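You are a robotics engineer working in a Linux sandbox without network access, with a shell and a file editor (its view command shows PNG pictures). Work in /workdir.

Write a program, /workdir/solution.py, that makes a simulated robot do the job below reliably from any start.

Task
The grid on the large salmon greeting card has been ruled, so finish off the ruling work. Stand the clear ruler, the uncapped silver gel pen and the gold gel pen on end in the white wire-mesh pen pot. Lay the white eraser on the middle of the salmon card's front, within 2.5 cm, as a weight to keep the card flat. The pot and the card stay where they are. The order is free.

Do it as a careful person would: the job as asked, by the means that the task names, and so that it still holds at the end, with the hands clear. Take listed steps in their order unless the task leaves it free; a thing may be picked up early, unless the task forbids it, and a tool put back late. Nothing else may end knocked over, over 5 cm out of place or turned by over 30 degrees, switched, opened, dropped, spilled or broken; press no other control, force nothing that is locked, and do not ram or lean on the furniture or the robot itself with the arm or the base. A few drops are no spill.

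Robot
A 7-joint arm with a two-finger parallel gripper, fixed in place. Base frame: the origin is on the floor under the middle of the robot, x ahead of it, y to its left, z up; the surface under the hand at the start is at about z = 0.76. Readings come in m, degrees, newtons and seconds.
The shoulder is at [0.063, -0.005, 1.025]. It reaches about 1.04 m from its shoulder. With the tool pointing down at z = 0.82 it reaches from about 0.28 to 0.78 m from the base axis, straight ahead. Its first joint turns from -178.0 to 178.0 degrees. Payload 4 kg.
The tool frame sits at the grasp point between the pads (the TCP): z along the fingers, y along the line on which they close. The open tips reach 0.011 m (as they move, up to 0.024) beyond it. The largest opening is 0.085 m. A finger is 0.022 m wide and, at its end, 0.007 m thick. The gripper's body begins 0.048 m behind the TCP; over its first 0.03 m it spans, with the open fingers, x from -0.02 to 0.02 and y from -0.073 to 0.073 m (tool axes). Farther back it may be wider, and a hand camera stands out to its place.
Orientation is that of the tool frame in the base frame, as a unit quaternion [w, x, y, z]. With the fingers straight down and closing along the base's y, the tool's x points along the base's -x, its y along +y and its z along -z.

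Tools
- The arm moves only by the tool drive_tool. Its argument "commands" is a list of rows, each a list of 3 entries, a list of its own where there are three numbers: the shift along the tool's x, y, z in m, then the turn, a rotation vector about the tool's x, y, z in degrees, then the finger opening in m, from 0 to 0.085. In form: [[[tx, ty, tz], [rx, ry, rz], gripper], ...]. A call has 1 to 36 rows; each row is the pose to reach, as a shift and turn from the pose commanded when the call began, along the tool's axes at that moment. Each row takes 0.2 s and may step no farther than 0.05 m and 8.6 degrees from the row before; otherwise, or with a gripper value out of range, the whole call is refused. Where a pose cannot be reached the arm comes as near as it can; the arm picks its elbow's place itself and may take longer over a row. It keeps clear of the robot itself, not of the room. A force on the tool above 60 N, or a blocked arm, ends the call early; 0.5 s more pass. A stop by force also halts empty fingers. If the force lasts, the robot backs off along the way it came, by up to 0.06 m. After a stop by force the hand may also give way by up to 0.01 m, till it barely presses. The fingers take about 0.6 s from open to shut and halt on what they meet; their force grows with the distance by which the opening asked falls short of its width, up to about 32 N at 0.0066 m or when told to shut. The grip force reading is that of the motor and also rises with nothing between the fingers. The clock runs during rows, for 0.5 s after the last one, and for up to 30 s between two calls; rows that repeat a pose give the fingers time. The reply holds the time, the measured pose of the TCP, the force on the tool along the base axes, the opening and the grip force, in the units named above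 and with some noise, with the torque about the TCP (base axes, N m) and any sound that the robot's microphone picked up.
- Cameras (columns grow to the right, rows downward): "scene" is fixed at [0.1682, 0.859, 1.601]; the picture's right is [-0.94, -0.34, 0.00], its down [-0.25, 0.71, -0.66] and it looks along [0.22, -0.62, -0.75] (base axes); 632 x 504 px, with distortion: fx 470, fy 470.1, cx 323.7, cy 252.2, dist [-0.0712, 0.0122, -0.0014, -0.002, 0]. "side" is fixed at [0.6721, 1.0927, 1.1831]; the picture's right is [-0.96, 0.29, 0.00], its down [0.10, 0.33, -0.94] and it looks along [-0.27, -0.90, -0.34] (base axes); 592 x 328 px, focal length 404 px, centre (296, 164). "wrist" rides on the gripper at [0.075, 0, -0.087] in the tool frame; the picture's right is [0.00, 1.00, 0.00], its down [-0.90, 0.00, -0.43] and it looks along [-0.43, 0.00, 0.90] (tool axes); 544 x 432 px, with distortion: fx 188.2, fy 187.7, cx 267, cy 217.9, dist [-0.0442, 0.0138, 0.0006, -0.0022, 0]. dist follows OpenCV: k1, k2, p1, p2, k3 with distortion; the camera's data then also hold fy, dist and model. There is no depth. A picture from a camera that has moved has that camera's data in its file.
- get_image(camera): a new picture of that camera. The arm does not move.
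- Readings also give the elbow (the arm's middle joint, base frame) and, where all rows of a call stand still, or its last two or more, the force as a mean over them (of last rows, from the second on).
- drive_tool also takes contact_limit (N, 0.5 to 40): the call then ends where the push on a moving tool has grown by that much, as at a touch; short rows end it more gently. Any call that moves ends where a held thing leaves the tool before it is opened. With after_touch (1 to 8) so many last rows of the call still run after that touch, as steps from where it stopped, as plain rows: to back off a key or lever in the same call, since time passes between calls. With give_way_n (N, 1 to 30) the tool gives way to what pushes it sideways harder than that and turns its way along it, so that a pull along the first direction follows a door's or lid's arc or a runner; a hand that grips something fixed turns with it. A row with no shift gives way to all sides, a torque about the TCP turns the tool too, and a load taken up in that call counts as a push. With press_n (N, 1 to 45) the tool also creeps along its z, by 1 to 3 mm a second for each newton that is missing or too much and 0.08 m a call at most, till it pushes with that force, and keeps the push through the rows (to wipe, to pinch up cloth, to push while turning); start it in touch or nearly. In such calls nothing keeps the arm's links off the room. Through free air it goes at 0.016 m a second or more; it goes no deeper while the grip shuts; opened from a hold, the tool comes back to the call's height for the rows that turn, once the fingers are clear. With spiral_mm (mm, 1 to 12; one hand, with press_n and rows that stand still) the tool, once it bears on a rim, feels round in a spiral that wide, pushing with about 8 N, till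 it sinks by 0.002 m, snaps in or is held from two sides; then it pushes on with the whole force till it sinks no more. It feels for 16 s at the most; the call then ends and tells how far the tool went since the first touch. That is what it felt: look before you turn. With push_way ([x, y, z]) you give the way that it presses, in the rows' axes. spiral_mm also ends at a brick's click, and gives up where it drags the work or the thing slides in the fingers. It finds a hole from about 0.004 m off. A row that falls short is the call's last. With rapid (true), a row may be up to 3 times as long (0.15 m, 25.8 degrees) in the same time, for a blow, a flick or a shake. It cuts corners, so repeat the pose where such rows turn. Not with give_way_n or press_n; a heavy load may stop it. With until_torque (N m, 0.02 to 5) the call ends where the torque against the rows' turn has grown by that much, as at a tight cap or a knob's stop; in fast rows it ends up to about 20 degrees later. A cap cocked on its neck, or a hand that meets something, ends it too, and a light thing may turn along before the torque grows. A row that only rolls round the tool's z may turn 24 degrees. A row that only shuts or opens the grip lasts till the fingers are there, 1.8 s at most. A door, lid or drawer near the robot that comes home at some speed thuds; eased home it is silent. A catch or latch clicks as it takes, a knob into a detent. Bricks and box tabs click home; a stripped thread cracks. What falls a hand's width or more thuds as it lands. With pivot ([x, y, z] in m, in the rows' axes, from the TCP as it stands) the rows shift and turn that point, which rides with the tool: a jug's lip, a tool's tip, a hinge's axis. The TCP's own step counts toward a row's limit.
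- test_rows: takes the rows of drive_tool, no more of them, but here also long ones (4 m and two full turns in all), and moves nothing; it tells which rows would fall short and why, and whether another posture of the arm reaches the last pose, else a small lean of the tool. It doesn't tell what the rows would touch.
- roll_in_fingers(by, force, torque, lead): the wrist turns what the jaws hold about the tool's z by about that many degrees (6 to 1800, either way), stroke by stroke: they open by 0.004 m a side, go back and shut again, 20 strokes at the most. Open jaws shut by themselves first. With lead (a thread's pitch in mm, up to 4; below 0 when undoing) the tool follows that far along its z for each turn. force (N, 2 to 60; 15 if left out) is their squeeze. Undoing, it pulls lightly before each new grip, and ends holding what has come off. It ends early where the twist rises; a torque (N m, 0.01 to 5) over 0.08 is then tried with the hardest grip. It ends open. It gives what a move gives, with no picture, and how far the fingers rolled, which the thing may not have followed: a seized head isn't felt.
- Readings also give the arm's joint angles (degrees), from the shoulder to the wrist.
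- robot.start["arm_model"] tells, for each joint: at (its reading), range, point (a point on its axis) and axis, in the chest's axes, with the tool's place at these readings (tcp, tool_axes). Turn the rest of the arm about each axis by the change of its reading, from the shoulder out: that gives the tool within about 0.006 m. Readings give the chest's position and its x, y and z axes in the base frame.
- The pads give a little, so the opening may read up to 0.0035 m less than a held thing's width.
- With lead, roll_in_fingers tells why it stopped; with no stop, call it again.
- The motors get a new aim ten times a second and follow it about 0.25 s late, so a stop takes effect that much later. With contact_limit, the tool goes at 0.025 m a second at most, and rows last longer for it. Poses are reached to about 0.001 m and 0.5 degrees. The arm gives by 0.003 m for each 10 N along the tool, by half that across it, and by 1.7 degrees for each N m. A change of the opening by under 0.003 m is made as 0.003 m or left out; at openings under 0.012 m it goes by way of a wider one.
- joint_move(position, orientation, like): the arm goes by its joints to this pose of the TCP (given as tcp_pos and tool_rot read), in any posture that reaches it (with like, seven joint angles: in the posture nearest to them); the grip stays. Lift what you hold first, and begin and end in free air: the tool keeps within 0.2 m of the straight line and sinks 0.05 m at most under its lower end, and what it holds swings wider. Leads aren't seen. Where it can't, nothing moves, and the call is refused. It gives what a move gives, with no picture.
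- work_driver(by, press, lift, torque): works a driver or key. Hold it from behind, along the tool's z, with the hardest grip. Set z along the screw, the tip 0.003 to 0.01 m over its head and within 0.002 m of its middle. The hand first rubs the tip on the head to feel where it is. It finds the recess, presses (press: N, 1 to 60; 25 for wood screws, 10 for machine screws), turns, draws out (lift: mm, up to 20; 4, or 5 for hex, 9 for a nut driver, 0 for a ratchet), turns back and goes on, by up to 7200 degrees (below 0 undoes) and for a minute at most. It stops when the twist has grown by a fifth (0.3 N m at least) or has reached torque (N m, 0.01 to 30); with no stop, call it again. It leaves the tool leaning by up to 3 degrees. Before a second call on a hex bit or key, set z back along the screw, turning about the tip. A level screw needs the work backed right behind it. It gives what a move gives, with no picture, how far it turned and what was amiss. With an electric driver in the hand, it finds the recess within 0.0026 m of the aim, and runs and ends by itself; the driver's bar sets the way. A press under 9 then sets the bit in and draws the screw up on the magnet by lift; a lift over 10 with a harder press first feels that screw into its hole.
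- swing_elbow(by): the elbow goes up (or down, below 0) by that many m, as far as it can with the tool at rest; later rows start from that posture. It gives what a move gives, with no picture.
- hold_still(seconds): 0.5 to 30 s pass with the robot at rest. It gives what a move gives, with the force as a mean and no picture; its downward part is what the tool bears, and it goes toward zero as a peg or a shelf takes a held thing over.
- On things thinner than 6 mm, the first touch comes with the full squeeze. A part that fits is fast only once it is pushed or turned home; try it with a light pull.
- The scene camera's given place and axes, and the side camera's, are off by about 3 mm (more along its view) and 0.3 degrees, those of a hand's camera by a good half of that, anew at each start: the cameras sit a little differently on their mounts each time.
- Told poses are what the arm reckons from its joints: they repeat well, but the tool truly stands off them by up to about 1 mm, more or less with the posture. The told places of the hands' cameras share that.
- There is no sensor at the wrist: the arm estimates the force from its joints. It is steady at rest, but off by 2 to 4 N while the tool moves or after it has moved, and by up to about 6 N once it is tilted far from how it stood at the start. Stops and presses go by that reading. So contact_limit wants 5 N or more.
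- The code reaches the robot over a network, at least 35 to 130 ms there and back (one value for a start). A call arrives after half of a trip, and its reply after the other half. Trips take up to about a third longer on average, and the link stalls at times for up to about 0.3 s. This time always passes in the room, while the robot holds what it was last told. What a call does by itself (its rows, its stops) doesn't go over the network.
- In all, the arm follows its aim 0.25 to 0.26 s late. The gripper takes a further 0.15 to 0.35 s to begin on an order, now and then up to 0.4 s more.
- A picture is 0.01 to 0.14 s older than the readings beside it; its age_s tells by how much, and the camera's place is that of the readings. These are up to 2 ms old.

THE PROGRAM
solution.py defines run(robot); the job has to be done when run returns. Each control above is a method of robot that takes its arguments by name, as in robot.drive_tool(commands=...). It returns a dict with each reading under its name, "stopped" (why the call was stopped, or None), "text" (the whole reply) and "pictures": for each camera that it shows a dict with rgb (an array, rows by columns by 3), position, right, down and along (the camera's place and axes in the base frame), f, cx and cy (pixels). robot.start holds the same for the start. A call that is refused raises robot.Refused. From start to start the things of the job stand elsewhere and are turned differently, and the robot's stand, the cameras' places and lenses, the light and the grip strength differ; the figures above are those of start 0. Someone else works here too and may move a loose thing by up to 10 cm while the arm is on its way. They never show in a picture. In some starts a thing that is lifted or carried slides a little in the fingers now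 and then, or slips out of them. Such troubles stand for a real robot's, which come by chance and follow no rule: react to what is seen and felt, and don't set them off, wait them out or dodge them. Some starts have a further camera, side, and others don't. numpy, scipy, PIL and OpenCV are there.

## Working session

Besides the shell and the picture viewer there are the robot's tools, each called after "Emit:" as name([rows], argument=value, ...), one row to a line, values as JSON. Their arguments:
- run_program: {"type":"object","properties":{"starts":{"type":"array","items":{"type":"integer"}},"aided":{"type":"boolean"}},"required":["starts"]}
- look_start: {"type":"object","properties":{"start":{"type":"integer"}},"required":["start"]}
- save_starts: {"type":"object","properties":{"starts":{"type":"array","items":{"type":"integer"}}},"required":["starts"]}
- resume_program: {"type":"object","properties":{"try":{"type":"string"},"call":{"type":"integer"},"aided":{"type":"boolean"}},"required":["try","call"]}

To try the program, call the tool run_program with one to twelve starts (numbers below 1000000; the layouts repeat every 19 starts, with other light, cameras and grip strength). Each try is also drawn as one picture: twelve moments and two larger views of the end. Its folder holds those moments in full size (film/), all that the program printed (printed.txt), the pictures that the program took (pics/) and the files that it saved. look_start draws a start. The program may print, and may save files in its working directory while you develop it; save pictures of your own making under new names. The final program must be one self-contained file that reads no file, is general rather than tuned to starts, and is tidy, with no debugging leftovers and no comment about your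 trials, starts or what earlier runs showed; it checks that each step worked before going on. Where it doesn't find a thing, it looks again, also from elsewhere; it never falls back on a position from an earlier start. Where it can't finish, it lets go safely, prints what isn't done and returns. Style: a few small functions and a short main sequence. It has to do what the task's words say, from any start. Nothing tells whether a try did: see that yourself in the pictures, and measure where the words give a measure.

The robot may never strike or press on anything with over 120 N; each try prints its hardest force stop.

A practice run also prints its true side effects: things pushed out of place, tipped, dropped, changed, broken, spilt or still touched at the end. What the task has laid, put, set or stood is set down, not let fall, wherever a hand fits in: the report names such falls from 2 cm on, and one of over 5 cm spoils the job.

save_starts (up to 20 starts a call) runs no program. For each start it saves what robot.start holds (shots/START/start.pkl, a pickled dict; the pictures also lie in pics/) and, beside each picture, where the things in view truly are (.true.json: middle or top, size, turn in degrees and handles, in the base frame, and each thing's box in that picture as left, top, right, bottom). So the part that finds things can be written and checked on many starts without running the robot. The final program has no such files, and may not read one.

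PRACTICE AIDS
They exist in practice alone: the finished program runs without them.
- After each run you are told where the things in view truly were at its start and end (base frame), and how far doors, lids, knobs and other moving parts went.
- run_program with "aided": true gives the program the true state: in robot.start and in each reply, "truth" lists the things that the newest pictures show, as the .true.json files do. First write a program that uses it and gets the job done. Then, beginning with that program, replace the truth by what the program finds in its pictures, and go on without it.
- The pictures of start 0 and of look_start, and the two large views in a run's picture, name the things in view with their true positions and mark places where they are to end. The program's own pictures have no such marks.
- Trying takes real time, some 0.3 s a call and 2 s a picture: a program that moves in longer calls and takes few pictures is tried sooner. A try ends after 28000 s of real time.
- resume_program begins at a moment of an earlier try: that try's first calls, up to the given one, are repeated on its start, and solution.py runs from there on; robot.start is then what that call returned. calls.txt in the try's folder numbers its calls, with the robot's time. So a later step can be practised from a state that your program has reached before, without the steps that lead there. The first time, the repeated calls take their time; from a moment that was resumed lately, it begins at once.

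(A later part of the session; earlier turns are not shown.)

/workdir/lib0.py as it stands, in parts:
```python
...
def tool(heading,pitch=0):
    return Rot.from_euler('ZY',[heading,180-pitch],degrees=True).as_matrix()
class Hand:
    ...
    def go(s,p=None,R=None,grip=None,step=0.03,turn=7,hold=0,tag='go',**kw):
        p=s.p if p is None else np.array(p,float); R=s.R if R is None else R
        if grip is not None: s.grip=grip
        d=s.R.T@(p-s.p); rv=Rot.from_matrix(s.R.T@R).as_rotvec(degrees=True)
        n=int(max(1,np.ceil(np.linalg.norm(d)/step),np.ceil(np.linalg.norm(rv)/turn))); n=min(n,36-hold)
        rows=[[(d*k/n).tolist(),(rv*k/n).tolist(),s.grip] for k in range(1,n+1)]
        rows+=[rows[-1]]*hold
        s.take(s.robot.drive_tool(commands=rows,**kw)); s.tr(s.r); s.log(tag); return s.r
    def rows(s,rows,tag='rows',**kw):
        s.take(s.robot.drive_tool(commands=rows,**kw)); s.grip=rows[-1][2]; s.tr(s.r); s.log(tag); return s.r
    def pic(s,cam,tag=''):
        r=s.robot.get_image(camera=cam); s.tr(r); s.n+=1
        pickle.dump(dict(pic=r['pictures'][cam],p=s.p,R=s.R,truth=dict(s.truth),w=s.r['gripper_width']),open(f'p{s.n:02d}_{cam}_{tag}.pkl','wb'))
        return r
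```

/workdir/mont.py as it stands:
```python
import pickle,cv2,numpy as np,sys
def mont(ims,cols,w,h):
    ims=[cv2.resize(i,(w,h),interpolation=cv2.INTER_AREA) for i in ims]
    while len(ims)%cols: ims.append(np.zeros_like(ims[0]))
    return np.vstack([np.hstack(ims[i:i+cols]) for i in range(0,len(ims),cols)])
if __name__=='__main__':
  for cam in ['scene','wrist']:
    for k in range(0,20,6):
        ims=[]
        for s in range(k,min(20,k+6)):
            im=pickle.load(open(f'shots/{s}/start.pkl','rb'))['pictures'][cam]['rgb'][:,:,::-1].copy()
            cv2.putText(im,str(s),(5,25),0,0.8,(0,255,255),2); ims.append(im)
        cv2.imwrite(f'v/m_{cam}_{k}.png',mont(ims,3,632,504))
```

```bash
cd /workdir; ls runs/002_start0 runs/002_start0/pics; head -50 runs/002_start0/printed.txt | cut -c1-220; cat runs/002_start0/calls.txt | head -12 | cut -c1-200
```

```text
runs/002_start0:
calls.txt
film
film.png
p01_wrist_hover.pkl
p02_wrist_low.pkl
p03_wrist_closed.pkl
p04_wrist_lift.pkl
p05_wrist_p30.pkl
p06_wrist_p90.pkl
p07_scene_.pkl
p08_wrist_above.pkl
p09_scene_.pkl
p10_wrist_in.pkl
p11_scene_.pkl
p12_side_.pkl
p13_wrist_seat.pkl
p14_side_.pkl
p15_wrist_open.pkl
p16_side_.pkl
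p17_wrist_back.pkl
p18_side_.pkl
p19_scene_.pkl
pics
printed.txt
solution.py

runs/002_start0/pics:
000_scene.json
000_scene.png
000_side.json
000_side.png
000_wrist.json
000_wrist.png
002_wrist.json
002_wrist.png
005_wrist.json
005_wrist.png
010_wrist.json
010_wrist.png
012_wrist.json
012_wrist.png
016_wrist.json
016_wrist.png
018_wrist.json
018_wrist.png
019_scene.json
019_scene.png
021_wrist.json
021_wrist.png
022_scene.json
022_scene.png
024_wrist.json
024_wrist.png
025_scene.json
025_scene.png
026_side.json
026_side.png
028_wrist.json
028_wrist.png
029_side.json
029_side.png
032_wrist.json
032_wrist.png
033_side.json
033_side.png
035_wrist.json
035_wrist.png
036_side.json
036_side.png
037_scene.json
037_scene.png
dict_keys(['stopped', 'text', 't', 'tcp_pos', 'tool_rot', 'ft_force', 'torque', 'gripper_width', 'grasp_force', 'joint angles', 'elbow', 'chest position', 'chest axes', 'truth', 'pictures', 'arm_model'])
dict_keys(['clear ruler', 'pen pot', 'silver gel pen', 'gold gel pen', 'eraser', 'card front', 'green note card', 'gold pen cap', 'blue note card', 'glue stick cap'])
go t 3.2 p [0.2242 0.5197 0.9   ] F [0.8, 0.0, -0.4] T [-0.1, 0.1, -0.02] w 0.0853 g 0.1 q [73.5, 39.0, 1.7, 77.9, -0.8, 63.2, 17.1] None []
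taken
dict_keys(['stopped', 'text', 'taken', 'truth', 'pictures'])
go t 5.2 p [0.2231 0.5187 0.8003] F [1.0, -1.0, -0.1] T [0.11, 0.2, 0.15] w 0.0459 g 0.1 q [72.6, 46.5, 0.6, 84.2, -0.8, 49.3, 17.3] None []
touch t 7.7 p [0.2238 0.5195 0.7836] F [-0.2, -0.1, 0.5] T [-0.27, 0.06, 0.0] w 0.0462 g 0.0 q [72.5, 48.0, 0.4, 84.6, -0.7, 47.3, 17.2] stopped in row 9: the force on the tool changed by as much as was asked; the comman
t: 7.7
tcp_pos: [0.2238, 0.5195, 0.7836]
tool_rot: [-0.001, 0.713, 0.701, 0.0]
ft_force: [-0.2, -0.1, 0.5]
torque: [-0.27, 0.06, 0.0]
gripper_width: 0.0462
grasp_force: 0.0
joint angles: [72.5, 48.0, 0.4, 84.6, -0.7, 47.3, 17.2]
elbow: [0.1589, 0.2969, 1.3061]
joints allow a turn about the tool's z of: [230.0, -200.0]
chest position: [-0.0001, 0.0001, 1.0249]
chest axes: [[1.0, 0.0, 0.0], [0.0, 1.0, 0.0], [0.0, 0.0, 1.0]]
stopped in row 9: the force on the tool changed by as much as was asked; the commanded pose now lies on the row's line, as far along as the tool got
rows t 8.8 p [0.2238 0.5195 0.7836] F [-0.2, 0.0, 0.5] T [-0.24, 0.04, 0.02] w 0.0462 g 0.1 q [72.5, 48.1, 0.4, 84.6, -0.7, 47.3, 17.3] None []
close t 11.0 p [0.2243 0.5201 0.7858] F [0.9, 1.4, 3.3] T [-0.37, 0.1, -0.14] w 0.0 g 23.5 q [72.5, 47.8, 0.4, 84.6, -0.6, 47.4, 17.4] None []
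t: 11.0
tcp_pos: [0.2243, 0.5201, 0.7858]
tool_rot: [-0.002, 0.712, 0.702, 0.001]
ft_force: [0.9, 1.4, 3.3]
mean force: [0.74, 0.87, 2.53]
torque: [-0.37, 0.1, -0.14]
gripper_width: 0.0
grasp_force: 23.5
joint angles: [72.5, 47.8, 0.4, 84.6, -0.6, 47.4, 17.4]
elbow: [0.159, 0.2961, 1.3072]
joints allow a turn about the tool's z of: [230.0, -200.0]
chest position: [-0.0001, -0.0, 1.0249]
chest axes: [[1.0, 0.0, 0.0], [0.0, 1.0, 0.0001], [0.0, -0.0001, 1.0]]
lift t 12.8 p [0.2235 0.5189 0.8131] F [0.6, -0.1, -0.4] T [-0.04, 0.04, -0.1] w 0.0 g 23.2 q [72.3, 45.3, 0.2, 83.7, -0.4, 50.8, 17.2] None []
go t 14.3 p [0.2239 0.5194 0.9205] F [1.4, -0.2, -0.3] T [-0.2, 0.21, -0.04] w 0.0 g 23.2 q [71.9, 37.6, -0.6, 76.5, 0.1, 65.8, 16.8] None []
go t 17.0 p [0.3394 0.2185 0.9802] F [2.3, 0.9, -0.4] T [-0.38, 0.43, -0.01] w 0.0 g 23.0 q [59.3, 24.0, 4.3, 96.7, 20.3, 80.7, 40.7] None []
go t 19.5 p [0.3406 0.2204 1.0501] F [2.3, 1.8, -0.7] T [-0.38, 0.06, -0.43] w 0.0 g 23.3 q [81.1, 55.7, 24.2, 81.6, 38.2, 115.8, 42.6] None []
go t 21.2 p [0.3698 0.0921 1.0502] F [1.2, 1.7, -0.1] T [-0.36, 0.11, -0.33] w 0.0 g 23.2 q [81.1, 49.8, 35.2, 104.5, 40.7, 95.1, 40.2] None []
go t 23.5 p [0.369  0.0944 0.944 ] F [1.3, 1.2, -0.9] T [-0.58, -0.06, -0.34] w 0.0 g 22.8 q [79.0, 63.3, 31.3, 102.8, 34.2, 87.7, 32.3] None []
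seat t 26.9 p [0.3691 0.0937 0.9201] F [1.8, 0.9, -1.2] T [-0.7, -0.09, -0.24] w 0.0 g 23.5 q [78.4, 66.2, 30.2, 101.9, 33.1, 86.4, 30.8] None []
open t 29.4 p [0.3691 0.0937 0.9202] F [1.4, 1.4, -1.3] T [-0.72, -0.09, -0.34] w 0.0605 g 0.1 q [78.6, 66.1, 30.1, 102.3, 33.4, 86.1, 30.5] None []
go t 30.8 p [0.3513 0.1716 0.9209] F [1.7, 1.6, -1.3] T [-0.54, -0.26, -0.41] w 0.0605 g 0.2 q [81.8, 68.1, 28.3, 89.4, 29.7, 98.1, 34.8] None []
1 3.2 s drive_tool
2 3.3 s get_image
3 5.2 s drive_tool
4 5.3 s get_image
5 7.7 s drive_tool
6 8.8 s drive_tool
7 11.0 s drive_tool
8 11.0 s get_image
9 12.8 s drive_tool
10 12.9 s get_image
11 14.3 s drive_tool
12 17.0 s drive_tool
```

View /workdir/runs/002_start0/film.png

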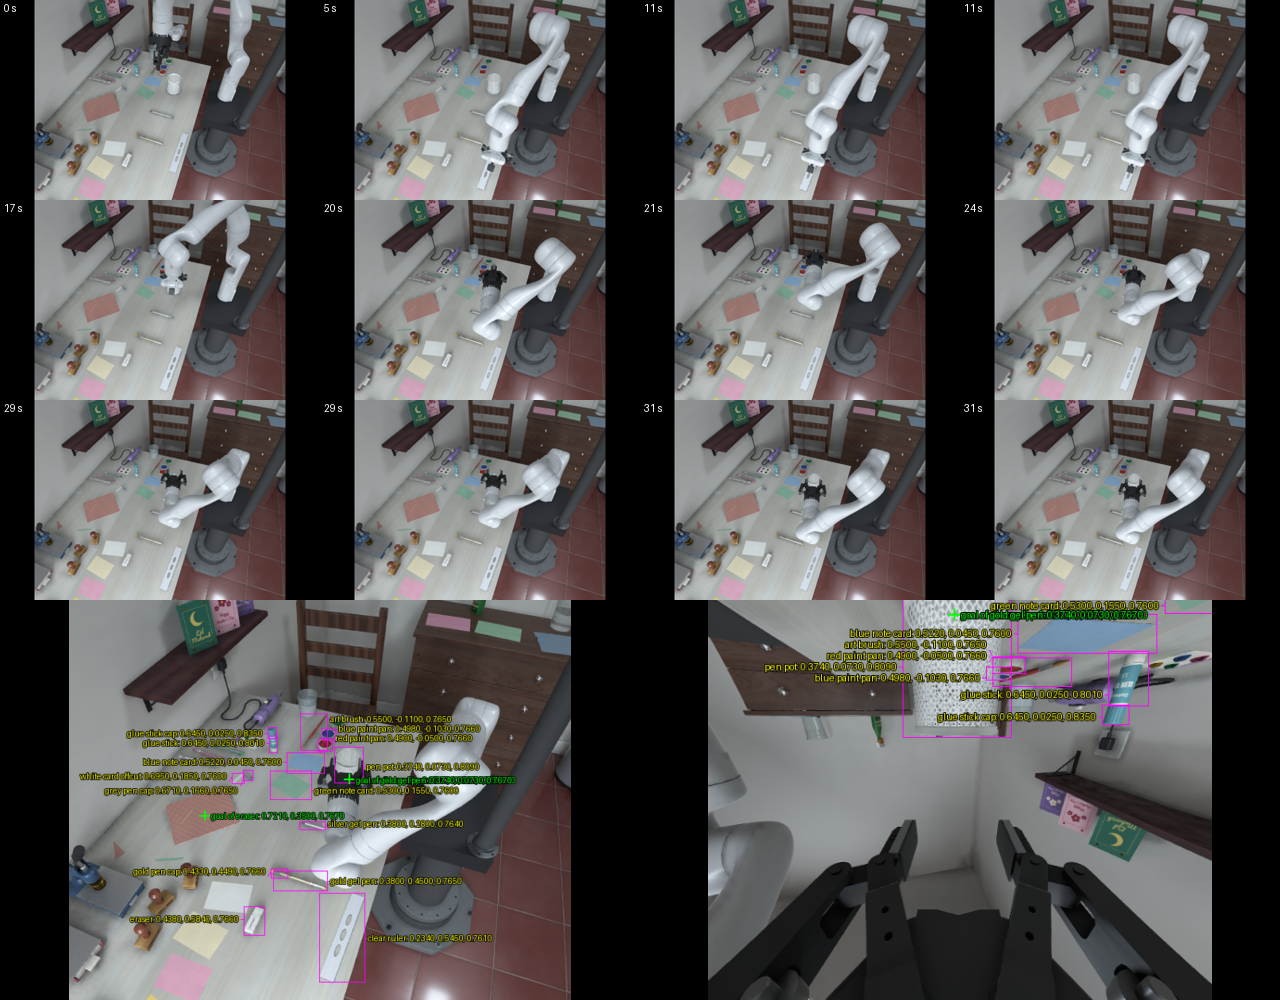

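```bash
cd /workdir; cat > show.py <<'E'
import pickle,cv2,numpy as np,sys,glob
from mont import mont
d=sys.argv[1]; ims=[]
for k in sys.argv[3:]:
    for f in sorted(glob.glob(f'{d}/p{k}*.pkl')):
        x=pickle.load(open(f,'rb')); im=x['pic']['rgb'][:,:,::-1].copy()
        cv2.putText(im,f.split('/')[-1][:-4],(5,20),0,0.6,(0,255,255),2); ims.append(im)
cv2.imwrite('v/a.png',mont(ims,int(sys.argv[2]),544,432))
E
python3 show.py runs/002_start0 2 01 02 03 04; python3 -c "
import pickle,glob
for f in sorted(glob.glob('runs/002_start0/p0[1-5]*')): print(f,pickle.load(open(f,'rb'))['truth']['clear ruler'])"
```

```text
runs/002_start0/p01_wrist_hover.pkl {'name': 'clear ruler', 'centre': [0.223, 0.459, 0.761], 'size': [0.21, 0.032, 0.002], 'yaw': -91.0, 'tilt': 0, 'foot_top_z': [0.76, 0.762]}
runs/002_start0/p02_wrist_low.pkl {'name': 'clear ruler', 'centre': [0.248, 0.545, 0.761], 'size': [0.21, 0.032, 0.002], 'yaw': -91.0, 'tilt': 0, 'foot_top_z': [0.76, 0.762]}
runs/002_start0/p03_wrist_closed.pkl {'name': 'clear ruler', 'centre': [0.234, 0.546, 0.761], 'size': [0.21, 0.032, 0.002], 'yaw': -92.0, 'tilt': 0, 'foot_top_z': [0.76, 0.762]}
runs/002_start0/p04_wrist_lift.pkl {'name': 'clear ruler', 'centre': [0.234, 0.545, 0.761], 'size': [0.21, 0.032, 0.002], 'yaw': -92.0, 'tilt': 0, 'foot_top_z': [0.76, 0.762]}
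runs/002_start0/p05_wrist_p30.pkl {'name': 'clear ruler', 'centre': [0.234, 0.545, 0.761], 'size': [0.21, 0.032, 0.002], 'yaw': -92.0, 'tilt': 0, 'foot_top_z': [0.76, 0.762]}
```

View /workdir/v/a.png

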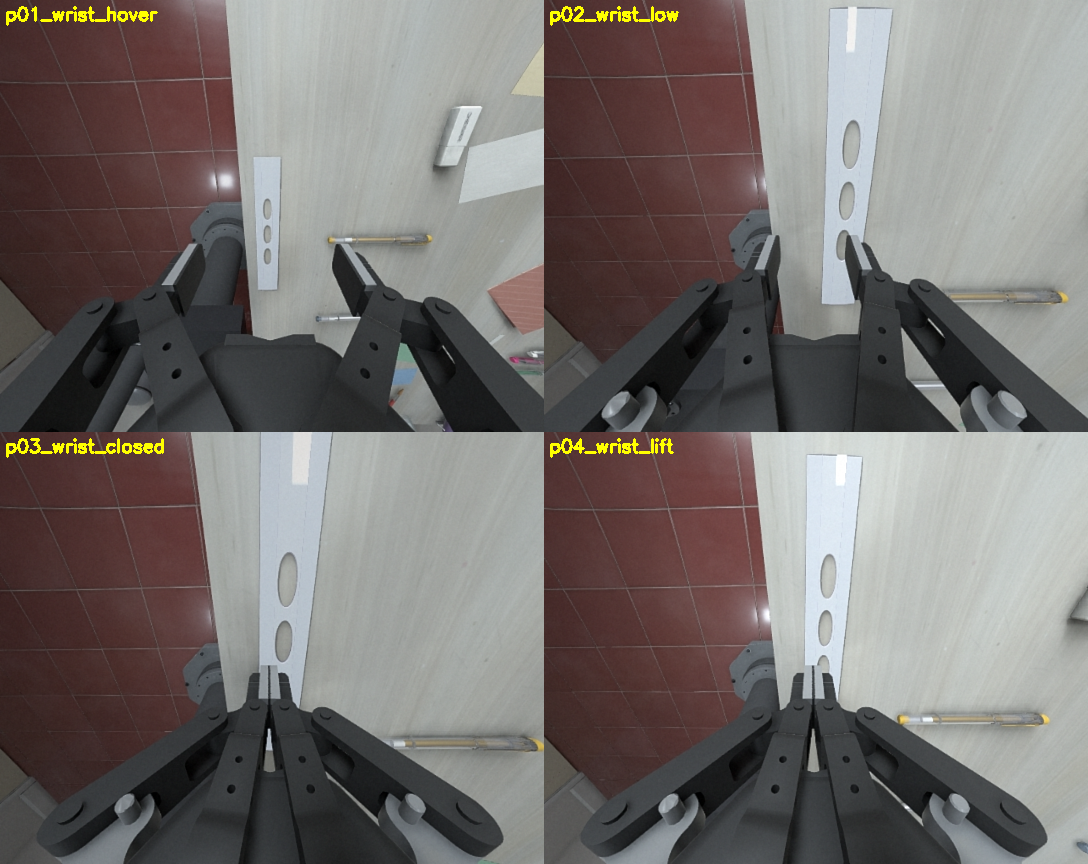

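```bash
cd /workdir; cat > e1.py <<'E'
def vec(a): return np.array([np.cos(np.radians(a)),np.sin(np.radians(a)),0])
def show(h,n): t=h.truth[n]; print('   TRUE',n,t['centre'],t['yaw'],t['tilt'],t['foot_top_z'])
def run(robot):
    h=Hand(robot)
    pot=np.array(h.truth['pen pot']['centre'])
    for k in range(3):
        ru=h.truth['clear ruler']; c=np.array(ru['centre']); hd=(ru['yaw']+135)%180-135
        g=c+0.06*vec(hd)
        h.go([g[0],g[1],[0.9,0.80,0.795][k]],tool(hd),grip=0.046,hold=2); r=h.pic('wrist','hover')
    h.go([g[0],g[1],0.77],tool(hd),step=0.003,contact_limit=6,tag='touch')
    h.rows([[[0,0,0],[0,0,0],0.046]]*2,press_n=4,tag='press')
    h.rows([[[0,0,0],[0,0,0],0.0]]*5,tag='close')
    h.pic('wrist','closed'); show(h,'clear ruler')
    h.go(h.p+[0,0,0.03],step=0.006,tag='lift'); h.pic('wrist','lift'); show(h,'clear ruler')
    az=np.degrees(np.arctan2(pot[1],pot[0])); H=az-88
    v=vec(H)
    q=pot-0.12*v
    h.go([h.p[0],h.p[1],0.92]); 
    h.go([q[0],q[1],0.98],tool(H,30)); h.pic('wrist','p30'); show(h,'clear ruler')
    h.go([q[0],q[1],1.05],tool(H,90)); h.pic('wrist','p90'); h.pic('scene'); show(h,'clear ruler')
    q=pot-0.017*v
    h.go([q[0],q[1],1.05],tool(H,90)); h.pic('wrist','above'); h.pic('scene'); show(h,'clear ruler')
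    h.go([q[0],q[1],0.945],tool(H,90),step=0.015); h.pic('wrist','in'); h.pic('scene');h.pic('side'); show(h,'clear ruler')
    h.go([q[0],q[1],0.91],tool(H,90),step=0.002,contact_limit=5,tag='seat'); h.pic('wrist','seat'); h.pic('side'); show(h,'clear ruler')
    foot=np.array([pot[0],pot[1],0.765])+0.005*v
    M=Rot.from_rotvec(np.cross([0,0,1],v)*np.radians(13)).as_matrix()
    h.go(foot+M@(h.p-foot)+[0,0,0.001],M@h.R,turn=3,tag='lean');h.pic('wrist','lean'); show(h,'clear ruler')
    h.go(grip=0.06,hold=5,tag='open'); h.pic('wrist','open'); h.pic('side'); show(h,'clear ruler')
    h.go(h.p-0.08*h.R[:,2]); h.pic('wrist','back'); h.pic('side'); h.pic('scene'); show(h,'clear ruler')
    robot.hold_still(seconds=20); h.pic('wrist','back2'); show(h,'clear ruler'); show(h,'pen pot')
E
cat lib0.py e1.py > solution.py
```

```text
(no output)
```

Emit:
run_program(starts=[0], aided=true)

```text
start 0: the program ran to its end; ended at 55 s after 39 calls; force stops 0; side effects: none; picture: runs/003_start0/film.png
truly, at the start (base frame, m): clear ruler middle [0.223, 0.459, 0.761], turned -91.0 degrees; pen pot middle [0.374, 0.073, 0.809], turned 32.0 degrees; silver gel pen middle [0.38, 0.28, 0.764], turned -90.0 degrees; gold gel pen middle [0.38, 0.45, 0.765], turned -90.0 degrees; eraser middle [0.438, 0.584, 0.766], turned -90.0 degrees; card front top [0.721, 0.35, 0.767], turned -90.0 degrees; green note card middle [0.53, 0.155, 0.76], turned -107.0 degrees; gold pen cap middle [0.433, 0.449, 0.766], turned -90.0 degrees; blue note card middle [0.522, 0.045, 0.76], turned -85.0 degrees; glue stick cap middle [0.645, 0.025, 0.835], turned -90.0 degrees
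truly, at the end (base frame, m): clear ruler middle [0.222, 0.46, 0.761], turned -91.0 degrees; pen pot middle [0.374, 0.073, 0.809], turned 32.0 degrees; silver gel pen middle [0.38, 0.28, 0.764], turned -90.0 degrees; gold gel pen middle [0.38, 0.45, 0.765], turned -90.0 degrees; eraser middle [0.438, 0.584, 0.766], turned -90.0 degrees; card front top [0.721, 0.35, 0.767], turned -90.0 degrees; green note card middle [0.53, 0.155, 0.76], turned -107.0 degrees; blue note card middle [0.522, 0.045, 0.76], turned -85.0 degrees; red paint pan middle [0.49, -0.05, 0.766], turned -90.0 degrees; glue stick cap middle [0.645, 0.025, 0.835], turned -90.0 degrees; blue paint pan middle [0.498, -0.103, 0.766], turned -90.0 degrees; glue stick middle [0.645, 0.025, 0.801], turned -90.0 degrees; art brush middle [0.55, -0.11, 0.765], turned 86.0 degrees; grey pen cap middle [0.671, 0.166, 0.765], turned 60.0 degrees; gold pen cap middle [0.433, 0.449, 0.766], turned -90.0 degrees; green paint pan middle [0.487, -0.175, 0.766], turned -90.0 degrees
w 0.0462 g 0.4 q [66.4, 38.4, -1.9, 108.8, 2.2, 32.9, 19.3] None []
close t 12.1 p [0.2223 0.4014 0.7862] F [0.4, 0.3, 0.7] T [-0.15, 0.18, -0.15] w 0.0 g 0.0 q [66.2, 37.9, -2.2, 108.5, 2.2, 33.4, 19.4] stopped in row 2: the held thing left the tool; the commanded pose is now the measured one []
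   TRUE clear ruler [0.222, 0.46, 0.761] -91.0 0 [0.76, 0.762]
lift t 14.0 p [0.2222 0.4012 0.8162] F [1.4, -0.3, -0.6] T [-0.12, 0.2, -0.26] w 0.0 g 26.3 q [65.9, 34.4, -2.6, 107.4, 2.2, 38.0, 19.4] None []
   TRUE clear ruler [0.222, 0.46, 0.761] -91.0 0 [0.76, 0.762]
go t 15.6 p [0.2215 0.4008 0.9203] F [-0.1, -0.1, 0.2] T [-0.34, 0.08, -0.05] w 0.0 g 25.6 q [65.0, 24.3, -3.9, 100.4, 1.8, 55.0, 19.6] None []
go t 17.9 p [0.3473 0.1896 0.9797] F [2.0, -0.2, -0.6] T [-0.14, 0.14, -0.21] w 0.0 g 26.0 q [55.0, 21.8, 2.8, 100.2, 21.8, 78.8, 42.2] None []
   TRUE clear ruler [0.222, 0.46, 0.761] -91.0 0 [0.76, 0.762]
go t 20.4 p [0.3465 0.1909 1.0502] F [2.3, 2.2, -1.4] T [-0.6, -0.14, -0.52] w 0.0 g 26.1 q [77.6, 52.7, 19.5, 87.5, 40.3, 113.8, 37.9] None []
   TRUE clear ruler [0.222, 0.46, 0.761] -91.0 0 [0.76, 0.762]
go t 21.9 p [0.37   0.0887 1.0493] F [2.1, 1.3, -1.2] T [-0.52, 0.05, -0.38] w 0.0 g 24.9 q [74.9, 47.4, 25.3, 105.0, 43.8, 99.2, 34.0] None []
   TRUE clear ruler [0.222, 0.46, 0.761] -91.0 0 [0.76, 0.762]
go t 24.1 p [0.3701 0.0896 0.9453] F [1.2, 1.7, -1.3] T [-0.58, -0.1, -0.33] w 0.0 g 26.0 q [73.4, 60.8, 22.7, 103.5, 38.6, 91.2, 26.1] None []
   TRUE clear ruler [0.222, 0.46, 0.761] -91.0 0 [0.76, 0.762]
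seat t 28.5 p [0.3699 0.0898 0.9102] F [1.8, 1.7, 0.3] T [-0.4, 0.12, -0.32] w 0.0 g 26.0 q [72.5, 65.1, 21.4, 101.8, 37.1, 89.3, 24.1] None []
   TRUE clear ruler [0.222, 0.46, 0.761] -91.0 0 [0.76, 0.762]
lean t 30.2 p [0.3771 0.0577 0.9124] F [0.9, 1.5, -0.6] T [-0.53, -0.02, -0.39] w 0.0 g 25.9 q [69.0, 53.9, 21.4, 109.9, 38.6, 78.4, 25.8] None []
   TRUE clear ruler [0.222, 0.46, 0.761] -91.0 0 [0.76, 0.762]
open t 33.0 p [0.3772 0.0579 0.9125] F [0.8, 1.7, -0.6] T [-0.55, -0.11, -0.32] w 0.0605 g 0.0 q [69.1, 53.8, 21.6, 110.0, 38.6, 78.3, 25.4] None []
   TRUE clear ruler [0.222, 0.46, 0.761] -91.0 0 [0.76, 0.762]
go t 34.4 p [0.3596 0.1334 0.931 ] F [0.4, 0.6, -0.5] T [-0.4, -0.08, -0.11] w 0.0605 g 0.0 q [73.2, 53.9, 18.8, 99.0, 33.8, 90.5, 29.1] None []
   TRUE clear ruler [0.222, 0.46, 0.761] -91.0 0 [0.76, 0.762]
   TRUE clear ruler [0.222, 0.46, 0.761] -91.0 0 [0.76, 0.762]
   TRUE pen pot [0.374, 0.073, 0.809] 32.0 0 [0.76, 0.858]
```

```bash
cd /workdir; head -9 runs/003_start0/printed.txt | cut -c1-260; python3 show.py runs/003_start0 2 02 03 04 05
```

```text
go t 3.6 p [0.2216 0.3987 0.9004] F [1.0, 0.0, -0.5] T [-0.05, 0.15, 0.0] w 0.0462 g 0.1 q [65.3, 25.8, -3.4, 102.4, 1.9, 51.7, 19.4] None []
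go t 5.4 p [0.2219 0.399  0.7999] F [0.4, -0.5, -0.8] T [0.02, 0.04, -0.01] w 0.0462 g 0.2 q [66.4, 36.2, -1.9, 108.1, 1.9, 35.9, 19.5] None []
go t 6.6 p [0.2218 0.3993 0.7949] F [0.5, 0.0, -1.0] T [0.01, 0.25, 0.13] w 0.0462 g 0.2 q [66.5, 36.8, -1.9, 108.3, 2.0, 35.1, 19.5] None []
touch t 8.7 p [0.2221 0.3989 0.7815] F [0.3, -0.8, -0.4] T [-0.12, 0.3, -0.11] w 0.0462 g 0.0 q [66.4, 38.3, -1.9, 108.8, 2.2, 33.1, 19.3] stopped in row 7: the force on the tool changed by as much as was asked; the commanded pose now lies on the row's line, a
press t 9.7 p [0.2223 0.3991 0.7814] F [-0.1, -2.2, 5.4] T [-0.13, 0.31, -0.1] w 0.0462 g 0.4 q [66.4, 38.4, -1.9, 108.8, 2.2, 32.9, 19.3] None []
close t 12.1 p [0.2223 0.4014 0.7862] F [0.4, 0.3, 0.7] T [-0.15, 0.18, -0.15] w 0.0 g 0.0 q [66.2, 37.9, -2.2, 108.5, 2.2, 33.4, 19.4] stopped in row 2: the held thing left the tool; the commanded pose is now the measured one []
   TRUE clear ruler [0.222, 0.46, 0.761] -91.0 0 [0.76, 0.762]
lift t 14.0 p [0.2222 0.4012 0.8162] F [1.4, -0.3, -0.6] T [-0.12, 0.2, -0.26] w 0.0 g 26.3 q [65.9, 34.4, -2.6, 107.4, 2.2, 38.0, 19.4] None []
   TRUE clear ruler [0.222, 0.46, 0.761] -91.0 0 [0.76, 0.762]
```

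View /workdir/v/a.png

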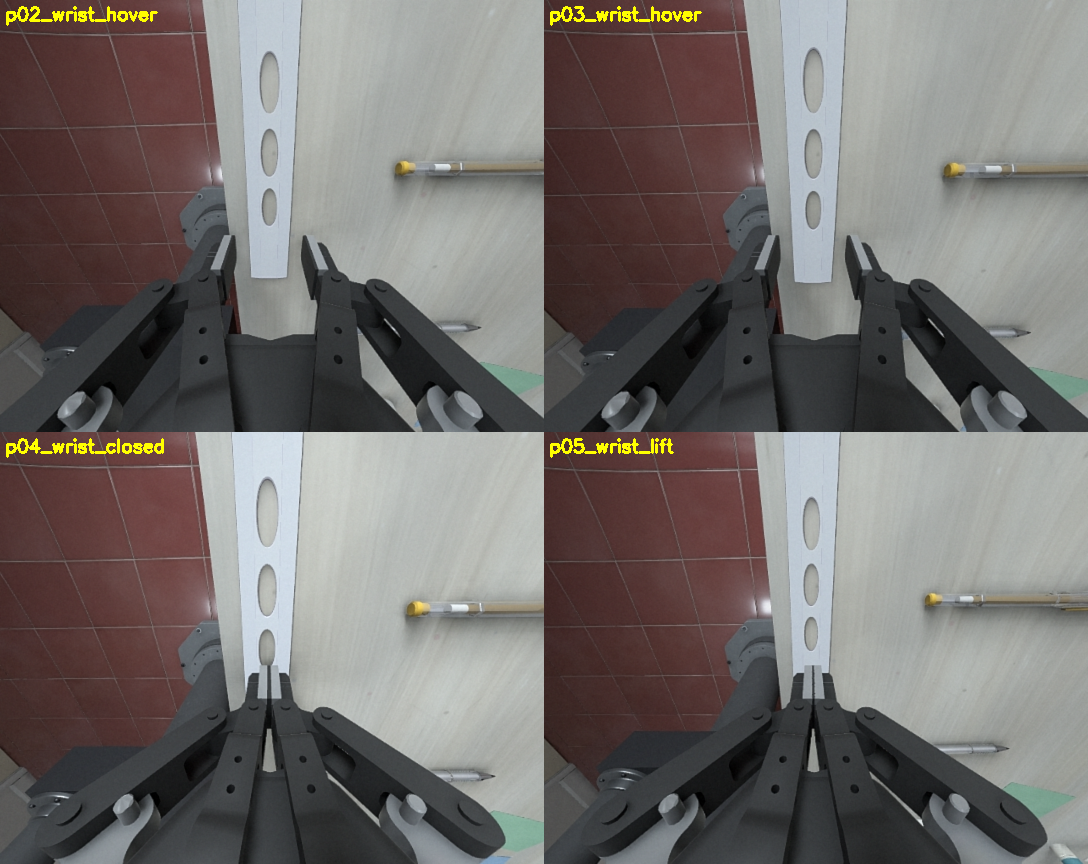

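```bash
cd /workdir; cat >> lib0.py <<'E'
def vec(a): return np.array([np.cos(np.radians(a)),np.sin(np.radians(a)),0])
def show(h,n):
    t=h.truth[n]; print('   TRUE',n,t['centre'],t['yaw'],t['tilt'],t['foot_top_z'])
Z=[0,0,0]
def log(s,tag):
    r=s.r; print(tag,'t',r['t'],'p',s.p,'F',r['ft_force'],'w',r['gripper_width'],'g',r['grasp_force'],(r['stopped'] or '')[:60])
Hand.log=log
E
cat > e1.py <<'E'
def run(robot):
    h=Hand(robot)
    h.pic('wrist')
    for press,ws in [(3,[0.036,0.030]),(3,[0.036,0.028]),(8,[0.036,0.030]),(8,[0.036,0.027])]:
        print('=====',press,ws)
        ru=h.truth['clear ruler']; c=np.array(ru['centre']); hd=(ru['yaw']+135)%180-135
        g=c+0.05*vec(hd)
        h.go([g[0],g[1],0.79],tool(hd),grip=0.040,hold=2)
        h.go([g[0],g[1],0.775],tool(hd),step=0.002,contact_limit=6,tag='touch')
        h.rows([[Z,Z,0.040]]*3,press_n=press,tag='press')
        for w in ws: h.rows([[Z,Z,w]]*4,tag='close')
        h.go(h.p+[0,0,0.015],step=0.003,tag='lift'); h.pic('wrist','lift'); show(h,'clear ruler')
        h.go(h.p-[0,0,0.013],step=0.003,tag='down')
        h.rows([[Z,Z,0.044]]*3,tag='open')
        h.go(h.p+[0,0,0.015]); h.pic('wrist'); show(h,'clear ruler')
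E
cat lib0.py e1.py > solution.py
```

```text
(no output)
```

Emit:
resume_program(try="runs/003_start0", call=6, aided=true)

```text
start 0: the program ran to its end; ended at 62 s after 45 calls; force stops 0; side effects: none; picture: runs/004_start0/film.png
truly, at the start (base frame, m): clear ruler middle [0.223, 0.459, 0.761], turned -91.0 degrees; pen pot middle [0.374, 0.073, 0.809], turned 32.0 degrees; silver gel pen middle [0.38, 0.28, 0.764], turned -90.0 degrees; gold gel pen middle [0.38, 0.45, 0.765], turned -90.0 degrees; eraser middle [0.438, 0.584, 0.766], turned -90.0 degrees; card front top [0.721, 0.35, 0.767], turned -90.0 degrees; green note card middle [0.53, 0.155, 0.76], turned -107.0 degrees; gold pen cap middle [0.433, 0.449, 0.766], turned -90.0 degrees; blue note card middle [0.522, 0.045, 0.76], turned -85.0 degrees; glue stick cap middle [0.645, 0.025, 0.835], turned -90.0 degrees
truly, at the end (base frame, m): clear ruler middle [0.21, 0.459, 0.761], turned -92.0 degrees; pen pot middle [0.374, 0.073, 0.809], turned 32.0 degrees; silver gel pen middle [0.38, 0.28, 0.764], turned -90.0 degrees; gold gel pen middle [0.38, 0.45, 0.765], turned -90.0 degrees; eraser middle [0.438, 0.584, 0.766], turned -90.0 degrees; card front top [0.721, 0.35, 0.767], turned -90.0 degrees; gold pen cap middle [0.433, 0.449, 0.766], turned -90.0 degrees; white note card middle [0.525, 0.55, 0.76], turned -76.0 degrees; green note card middle [0.53, 0.155, 0.76], turned -107.0 degrees; cream note card middle [0.54, 0.656, 0.76], turned -97.0 degrees; rubber stamp middle [0.635, 0.54, 0.793], turned -66.0 degrees
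2.0] w 0.0401 g 0.6 stopped in row 7: the force on the tool changed by as much a
press t 24.6 p [0.2194 0.4099 0.7824] F [0.7, -1.3, 3.6] w 0.0401 g 0.6 
close t 26.2 p [0.2194 0.4102 0.783 ] F [0.4, -1.1, 4.8] w 0.0347 g 0.4 
close t 28.0 p [0.2195 0.4101 0.7843] F [0.3, -0.7, 6.4] w 0.0286 g 0.3 
lift t 29.8 p [0.2191 0.4096 0.7975] F [-0.4, 0.2, -0.9] w 0.0279 g 0.1 
   TRUE clear ruler [0.217, 0.458, 0.761] -91.0 0 [0.76, 0.762]
down t 31.4 p [0.2191 0.4093 0.7848] F [0.1, 0.4, 1.7] w 0.0279 g 0.8 
open t 33.0 p [0.2193 0.4093 0.7837] F [0.1, 0.9, -0.1] w 0.0439 g 0.0 
go t 33.8 p [0.2191 0.409  0.7993] F [0.2, -0.6, -0.9] w 0.0439 g 0.0 
   TRUE clear ruler [0.216, 0.458, 0.761] -91.0 0 [0.76, 0.762]
===== 8 [0.036, 0.03]
go t 35.0 p [0.2149 0.4077 0.7896] F [-0.4, -0.2, -0.3] w 0.0401 g 0.1 
touch t 37.0 p [0.216  0.4086 0.7829] F [0.8, -0.7, 0.4] w 0.0401 g 0.2 stopped in row 7: the force on the tool changed by as much a
press t 38.1 p [0.2161 0.4086 0.7827] F [1.9, -2.2, 7.4] w 0.0405 g 1.6 
close t 39.9 p [0.2162 0.409  0.7833] F [1.0, -3.4, 10.4] w 0.0354 g 2.1 
close t 41.7 p [0.2157 0.4094 0.7838] F [1.1, -2.6, 10.5] w 0.0303 g 7.1 
lift t 44.2 p [0.215  0.4091 0.7933] F [0.8, -0.7, -1.1] w 0.0313 g 0.1 
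   TRUE clear ruler [0.215, 0.457, 0.761] -91.0 0 [0.76, 0.762]
down t 45.8 p [0.2153 0.409  0.7839] F [0.3, -2.2, 7.7] w 0.0316 g 0.7 
open t 48.0 p [0.2152 0.409  0.7837] F [1.0, -0.4, 0.2] w 0.0439 g 0.1 
go t 48.8 p [0.215  0.4085 0.7954] F [1.0, -1.0, 0.1] w 0.0439 g 0.1 
   TRUE clear ruler [0.214, 0.458, 0.761] -91.0 0 [0.76, 0.762]
===== 8 [0.036, 0.027]
go t 50.0 p [0.2135 0.4081 0.7901] F [1.0, -0.5, 0.3] w 0.0401 g 0.0 
touch t 52.0 p [0.2135 0.408  0.7826] F [0.3, 0.0, -0.6] w 0.0401 g 0.0 stopped in row 7: the force on the tool changed by as much a
press t 53.1 p [0.2135 0.408  0.7825] F [-0.2, -2.3, 8.2] w 0.0405 g 0.8 
close t 54.9 p [0.2122 0.4083 0.783 ] F [-2.1, -1.9, 9.4] w 0.0357 g 4.1 
close t 56.4 p [0.212  0.4091 0.7848] F [1.4, -0.9, 2.2] w 0.0255 g 0.1 stopped in row 2: the held thing left the tool; the commande
lift t 58.2 p [0.2114 0.4096 0.7989] F [-0.1, -0.3, -0.9] w 0.0255 g 0.1 
   TRUE clear ruler [0.21, 0.459, 0.761] -92.0 0 [0.76, 0.762]
down t 60.0 p [0.2116 0.4093 0.7858] F [0.7, -0.2, 0.9] w 0.0255 g 0.1 
open t 61.5 p [0.2115 0.4092 0.7858] F [0.7, -0.2, 1.0] w 0.0435 g 0.1 
go t 62.3 p [0.2124 0.4092 0.801 ] F [-0.1, -0.1, 0.5] w 0.0435 g 0.0 
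   TRUE clear ruler [0.21, 0.459, 0.761] -92.0 0 [0.76, 0.762]
```

```bash
cd /workdir; head -16 runs/004_start0/printed.txt | cut -c1-200; python3 -c "
import pickle,cv2,numpy as np
a=pickle.load(open('runs/002_start0/p03_wrist_closed.pkl','rb'))['pic']['rgb'][:,:,::-1]
b=pickle.load(open('runs/002_start0/p02_wrist_low.pkl','rb'))['pic']['rgb'][:,:,::-1]
c=pickle.load(open('runs/003_start0/p03_wrist_hover.pkl','rb'))['pic']['rgb'][:,:,::-1]
def st(x): return np.clip((x.astype(float)-140)*3,0,255).astype('uint8')
z=lambda x:cv2.resize(x,(600,600),interpolation=cv2.INTER_CUBIC)
cv2.imwrite('v/a.png',np.hstack([z(st(a[0:150,220:370])),z(st(b[0:120,260:380])),z(c[200:330,205:335])]))
"
```

```text
===== 3 [0.036, 0.03]
go t 7.9 p [0.2223 0.409  0.7902] F [0.4, -0.4, -1.5] w 0.0405 g 0.2 
touch t 10.0 p [0.2225 0.4084 0.7827] F [0.6, -0.3, 0.1] w 0.0405 g 0.1 stopped in row 7: the force on the tool changed by as much a
press t 11.1 p [0.2226 0.4086 0.7827] F [0.3, -0.8, 3.8] w 0.0405 g 0.4 
close t 12.7 p [0.2227 0.4091 0.7832] F [-0.4, -0.8, 5.3] w 0.0347 g 0.1 
close t 14.5 p [0.2231 0.4101 0.7842] F [0.6, -0.4, 7.6] w 0.0292 g 2.1 
lift t 16.2 p [0.2219 0.4091 0.7953] F [0.6, 0.7, -0.9] w 0.0289 g 0.1 
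   TRUE clear ruler [0.222, 0.458, 0.761] -91.0 0 [0.76, 0.762]
down t 17.9 p [0.2222 0.4096 0.7846] F [1.3, -0.2, 4.7] w 0.0289 g 0.1 
open t 19.4 p [0.2221 0.4096 0.7826] F [0.9, 0.0, 0.8] w 0.0435 g 0.1 
go t 20.2 p [0.2224 0.4086 0.7978] F [1.7, 0.2, -1.7] w 0.0435 g 0.0 
   TRUE clear ruler [0.22, 0.459, 0.761] -91.0 0 [0.76, 0.762]
===== 3 [0.036, 0.028]
go t 21.4 p [0.219  0.4091 0.7892] F [2.0, -0.4, 0.6] w 0.0394 g 0.1 
touch t 23.4 p [0.2194 0.4099 0.7825] F [0.7, -0.9, 2.0] w 0.0401 g 0.6 stopped in row 7: the force on the tool changed by as much a
press t 24.6 p [0.2194 0.4099 0.7824] F [0.7, -1.3, 3.6] w 0.0401 g 0.6 
```

View /workdir/v/a.png

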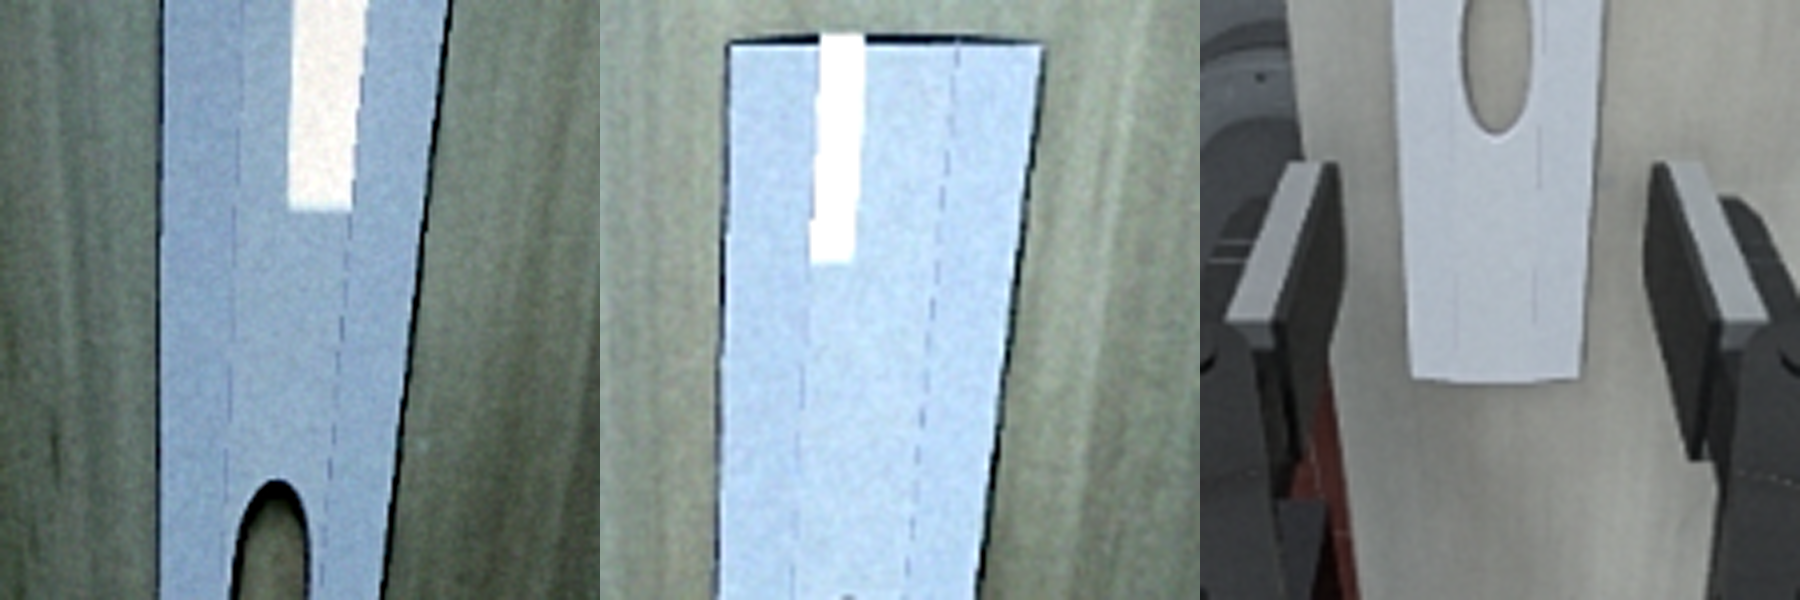

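```bash
cd /workdir; cat > e1.py <<'E'
def pen(h,name,hd,side,lean=24):
    pot=np.array(h.truth['pen pot']['centre'])
    for z in (0.9,0.81,0.795):
        c=np.array(h.truth[name]['centre']); g=c+0.048*vec(hd)
        if z==0.9: 
            cur=np.degrees(np.arctan2(-h.R[1,0],-h.R[0,0]))
            h.go([g[0],g[1],0.98],tool(-90),grip=0.035)
        h.go([g[0],g[1],z],tool(hd),grip=0.035,hold=1); h.pic('wrist',name[:4])
    h.go([g[0],g[1],0.7855],tool(hd),step=0.005)
    h.rows([[Z,Z,0.0]]*3,tag='close'); h.pic('wrist','closed'); show(h,name)
    h.go(h.p+[0,0,0.04],step=0.01,tag='lift'); h.pic('wrist','lift'); show(h,name)
    az=np.degrees(np.arctan2(pot[1],pot[0])); H=az-88; v=vec(H); s=vec(H+90)
    foot=np.array([pot[0],pot[1],0.768])-0.012*v+side*s
    def pose(lean,up=0):
        R=tool(H,90-lean); return foot+[0,0,up]-R@[0.0705+0.048,0,0.021],R
    h.go([h.p[0],h.p[1],0.95]); 
    q=pot-0.10*v
    h.go([q[0],q[1],1.0],tool(H,0)); h.pic('wrist','p0'); show(h,name)
    h.go([q[0],q[1],1.03],tool(H,45)); h.pic('wrist','p45'); show(h,name)
    h.go(*pose(12,0.16)); h.pic('wrist','above'); show(h,name)
    h.go(*pose(12,0.07),step=0.015); h.pic('wrist','in'); show(h,name)
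    h.go(*pose(12,-0.012),step=0.004,contact_limit=5,tag='seat'); h.pic('wrist','seat'); show(h,name)
    foot[2]=(h.p+h.R@[0.1185,0,0.021])[2]+0.001; print('foot',foot)
    h.go(*pose(lean),turn=3,tag='lean');h.pic('wrist','lean'); show(h,name)
    h.go(grip=0.025,hold=3,tag='open'); h.pic('wrist','open'); show(h,name)
    h.go(h.p-0.05*h.R[:,2]); h.pic('wrist','back'); show(h,name)
    h.go([q[0],q[1],1.0],tool(H,0),grip=0.085)
    q=pot+0.06*v
    h.go([q[0],q[1],0.98],tool(H,0)); h.pic('wrist','top'); show(h,name); show(h,'pen pot')
def run(robot):
    h=Hand(robot)
    pen(h,'silver gel pen',-180,0.012)
    pen(h,'gold gel pen',0,-0.012)
    robot.hold_still(seconds=20); h.pic('wrist','top2'); show(h,'silver gel pen'); show(h,'gold gel pen'); show(h,'pen pot')
E
cat lib0.py e1.py > solution.py
```

```text
(no output)
```

Emit:
run_program(starts=[0], aided=true)

```text
start 0: the program ran to its end; ended at 97 s after 66 calls; force stops 0; side effects: none; picture: runs/005_start0/film.png
truly, at the start (base frame, m): clear ruler middle [0.223, 0.459, 0.761], turned -91.0 degrees; pen pot middle [0.374, 0.073, 0.809], turned 32.0 degrees; silver gel pen middle [0.38, 0.28, 0.764], turned -90.0 degrees; gold gel pen middle [0.38, 0.45, 0.765], turned -90.0 degrees; eraser middle [0.438, 0.584, 0.766], turned -90.0 degrees; card front top [0.721, 0.35, 0.767], turned -90.0 degrees; green note card middle [0.53, 0.155, 0.76], turned -107.0 degrees; gold pen cap middle [0.433, 0.449, 0.766], turned -90.0 degrees; blue note card middle [0.522, 0.045, 0.76], turned -85.0 degrees; glue stick cap middle [0.645, 0.025, 0.835], turned -90.0 degrees
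truly, at the end (base frame, m): clear ruler middle [0.223, 0.459, 0.761], turned -91.0 degrees; pen pot middle [0.375, 0.073, 0.809], turned 33.0 degrees; silver gel pen middle [0.387, 0.07, 0.823], turned 23.0 degrees; gold gel pen middle [0.371, 0.054, 0.83], turned -166.0 degrees; eraser middle [0.438, 0.584, 0.766], turned -90.0 degrees; card front top [0.721, 0.35, 0.767], turned -90.0 degrees; gold pen cap middle [0.377, 0.034, 0.876], turned -167.0 degrees; red paint pan middle [0.49, -0.05, 0.766], turned -90.0 degrees; blue note card middle [0.522, 0.045, 0.76], turned -85.0 degrees; blue paint pan middle [0.498, -0.103, 0.766], turned -90.0 degrees; art brush middle [0.55, -0.11, 0.765], turned 86.0 degrees; glue stick cap middle [0.645, 0.025, 0.835], turned -90.0 degrees; green note card middle [0.53, 0.155, 0.76], turned -107.0 degrees; green paint pan middle [0.487, -0.175, 0.766], turned -90.0 degrees; glue stick middle [0.645, 0.025, 0.801], turned -90.0 degrees; brush water cup middle [0.61, -0.198, 0.803], turned -90.0 degrees
truly, parts that move: card cover turns from 0 (shut) to 178 (open) degrees: 4.9 at the start, 4.9 to 4.9 on the way, 4.9 at the end
.0 
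   TRUE silver gel pen [0.383, 0.069, 0.822] 22.0 34 [0.761, 0.884]
   TRUE pen pot [0.374, 0.073, 0.809] 32.0 0 [0.76, 0.858]
go t 42.0 p [0.4263 0.4506 0.9791] F [-0.6, 0.3, 0.5] w 0.0347 g 0.0 
go t 45.4 p [0.4284 0.4504 0.8999] F [0.3, 0.0, 0.5] w 0.0347 g 0.0 
go t 46.9 p [0.4279 0.45   0.8102] F [0.8, -0.4, -0.1] w 0.0347 g 0.1 
go t 47.9 p [0.4279 0.4503 0.7952] F [-0.1, -0.5, 0.7] w 0.0347 g 0.0 
go t 48.9 p [0.4277 0.4496 0.785 ] F [0.7, -0.4, 0.3] w 0.0347 g 0.0 
close t 50.7 p [0.4277 0.4497 0.7852] F [0.7, -0.6, 0.2] w 0.0139 g 31.8 
   TRUE gold gel pen [0.38, 0.45, 0.766] -90.0 91 [0.76, 0.771]
lift t 52.3 p [0.4278 0.4496 0.8255] F [0.6, -0.7, 0.1] w 0.0139 g 31.9 
   TRUE gold gel pen [0.38, 0.451, 0.806] -90.0 91 [0.8, 0.812]
go t 54.0 p [0.4279 0.4502 0.9497] F [0.4, -0.1, -0.7] w 0.0139 g 31.6 
go t 56.9 p [0.3513 0.17   1.0008] F [-0.6, 0.5, -1.1] w 0.0139 g 31.9 
   TRUE gold gel pen [0.341, 0.217, 0.981] -167.0 91 [0.975, 0.987]
go t 59.0 p [0.3509 0.1713 1.0301] F [1.9, 0.5, -0.7] w 0.0139 g 31.6 
   TRUE gold gel pen [0.348, 0.191, 0.982] -165.0 137 [0.928, 1.036]
go t 60.6 p [0.3615 0.0777 1.049 ] F [0.4, 0.9, -2.0] w 0.0139 g 32.1 
   TRUE gold gel pen [0.364, 0.069, 0.998] -165.0 169 [0.928, 1.068]
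go t 62.7 p [0.3603 0.0777 0.9567] F [2.2, 0.5, -0.7] w 0.0139 g 31.3 
   TRUE gold gel pen [0.363, 0.069, 0.906] -164.0 169 [0.836, 0.976]
seat t 67.5 p [0.3603 0.0779 0.8841] F [1.3, 0.2, -1.4] w 0.0139 g 31.0 stopped in row 21: the force on the tool changed by as much 
   TRUE gold gel pen [0.363, 0.069, 0.834] -165.0 169 [0.764, 0.904]
foot [0.3596 0.082  0.7648]
lean t 69.0 p [0.3664 0.0544 0.8825] F [1.8, 1.5, -0.8] w 0.0139 g 31.7 
   TRUE gold gel pen [0.367, 0.056, 0.832] -166.0 157 [0.765, 0.898]
open t 70.8 p [0.3665 0.0545 0.8827] F [1.5, 1.3, -0.8] w 0.0248 g 0.0 
   TRUE gold gel pen [0.371, 0.054, 0.83] -166.0 156 [0.764, 0.896]
go t 71.8 p [0.3554 0.0991 0.9024] F [0.3, 0.9, -0.5] w 0.0248 g 0.1 
   TRUE gold gel pen [0.371, 0.054, 0.83] -166.0 156 [0.764, 0.896]
go t 74.5 p [0.352  0.1701 1.    ] F [0.2, 0.2, 0.3] w 0.0853 g 0.0 
go t 76.3 p [0.3878 0.0146 0.9798] F [-0.1, 0.6, -0.5] w 0.0853 g 0.0 
   TRUE gold gel pen [0.371, 0.054, 0.83] -166.0 156 [0.764, 0.896]
   TRUE pen pot [0.375, 0.073, 0.809] 33.0 0 [0.76, 0.858]
   TRUE silver gel pen [0.387, 0.07, 0.823] 23.0 34 [0.761, 0.884]
   TRUE gold gel pen [0.371, 0.054, 0.83] -166.0 156 [0.764, 0.896]
   TRUE pen pot [0.375, 0.073, 0.809] 33.0 0 [0.76, 0.858]
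```

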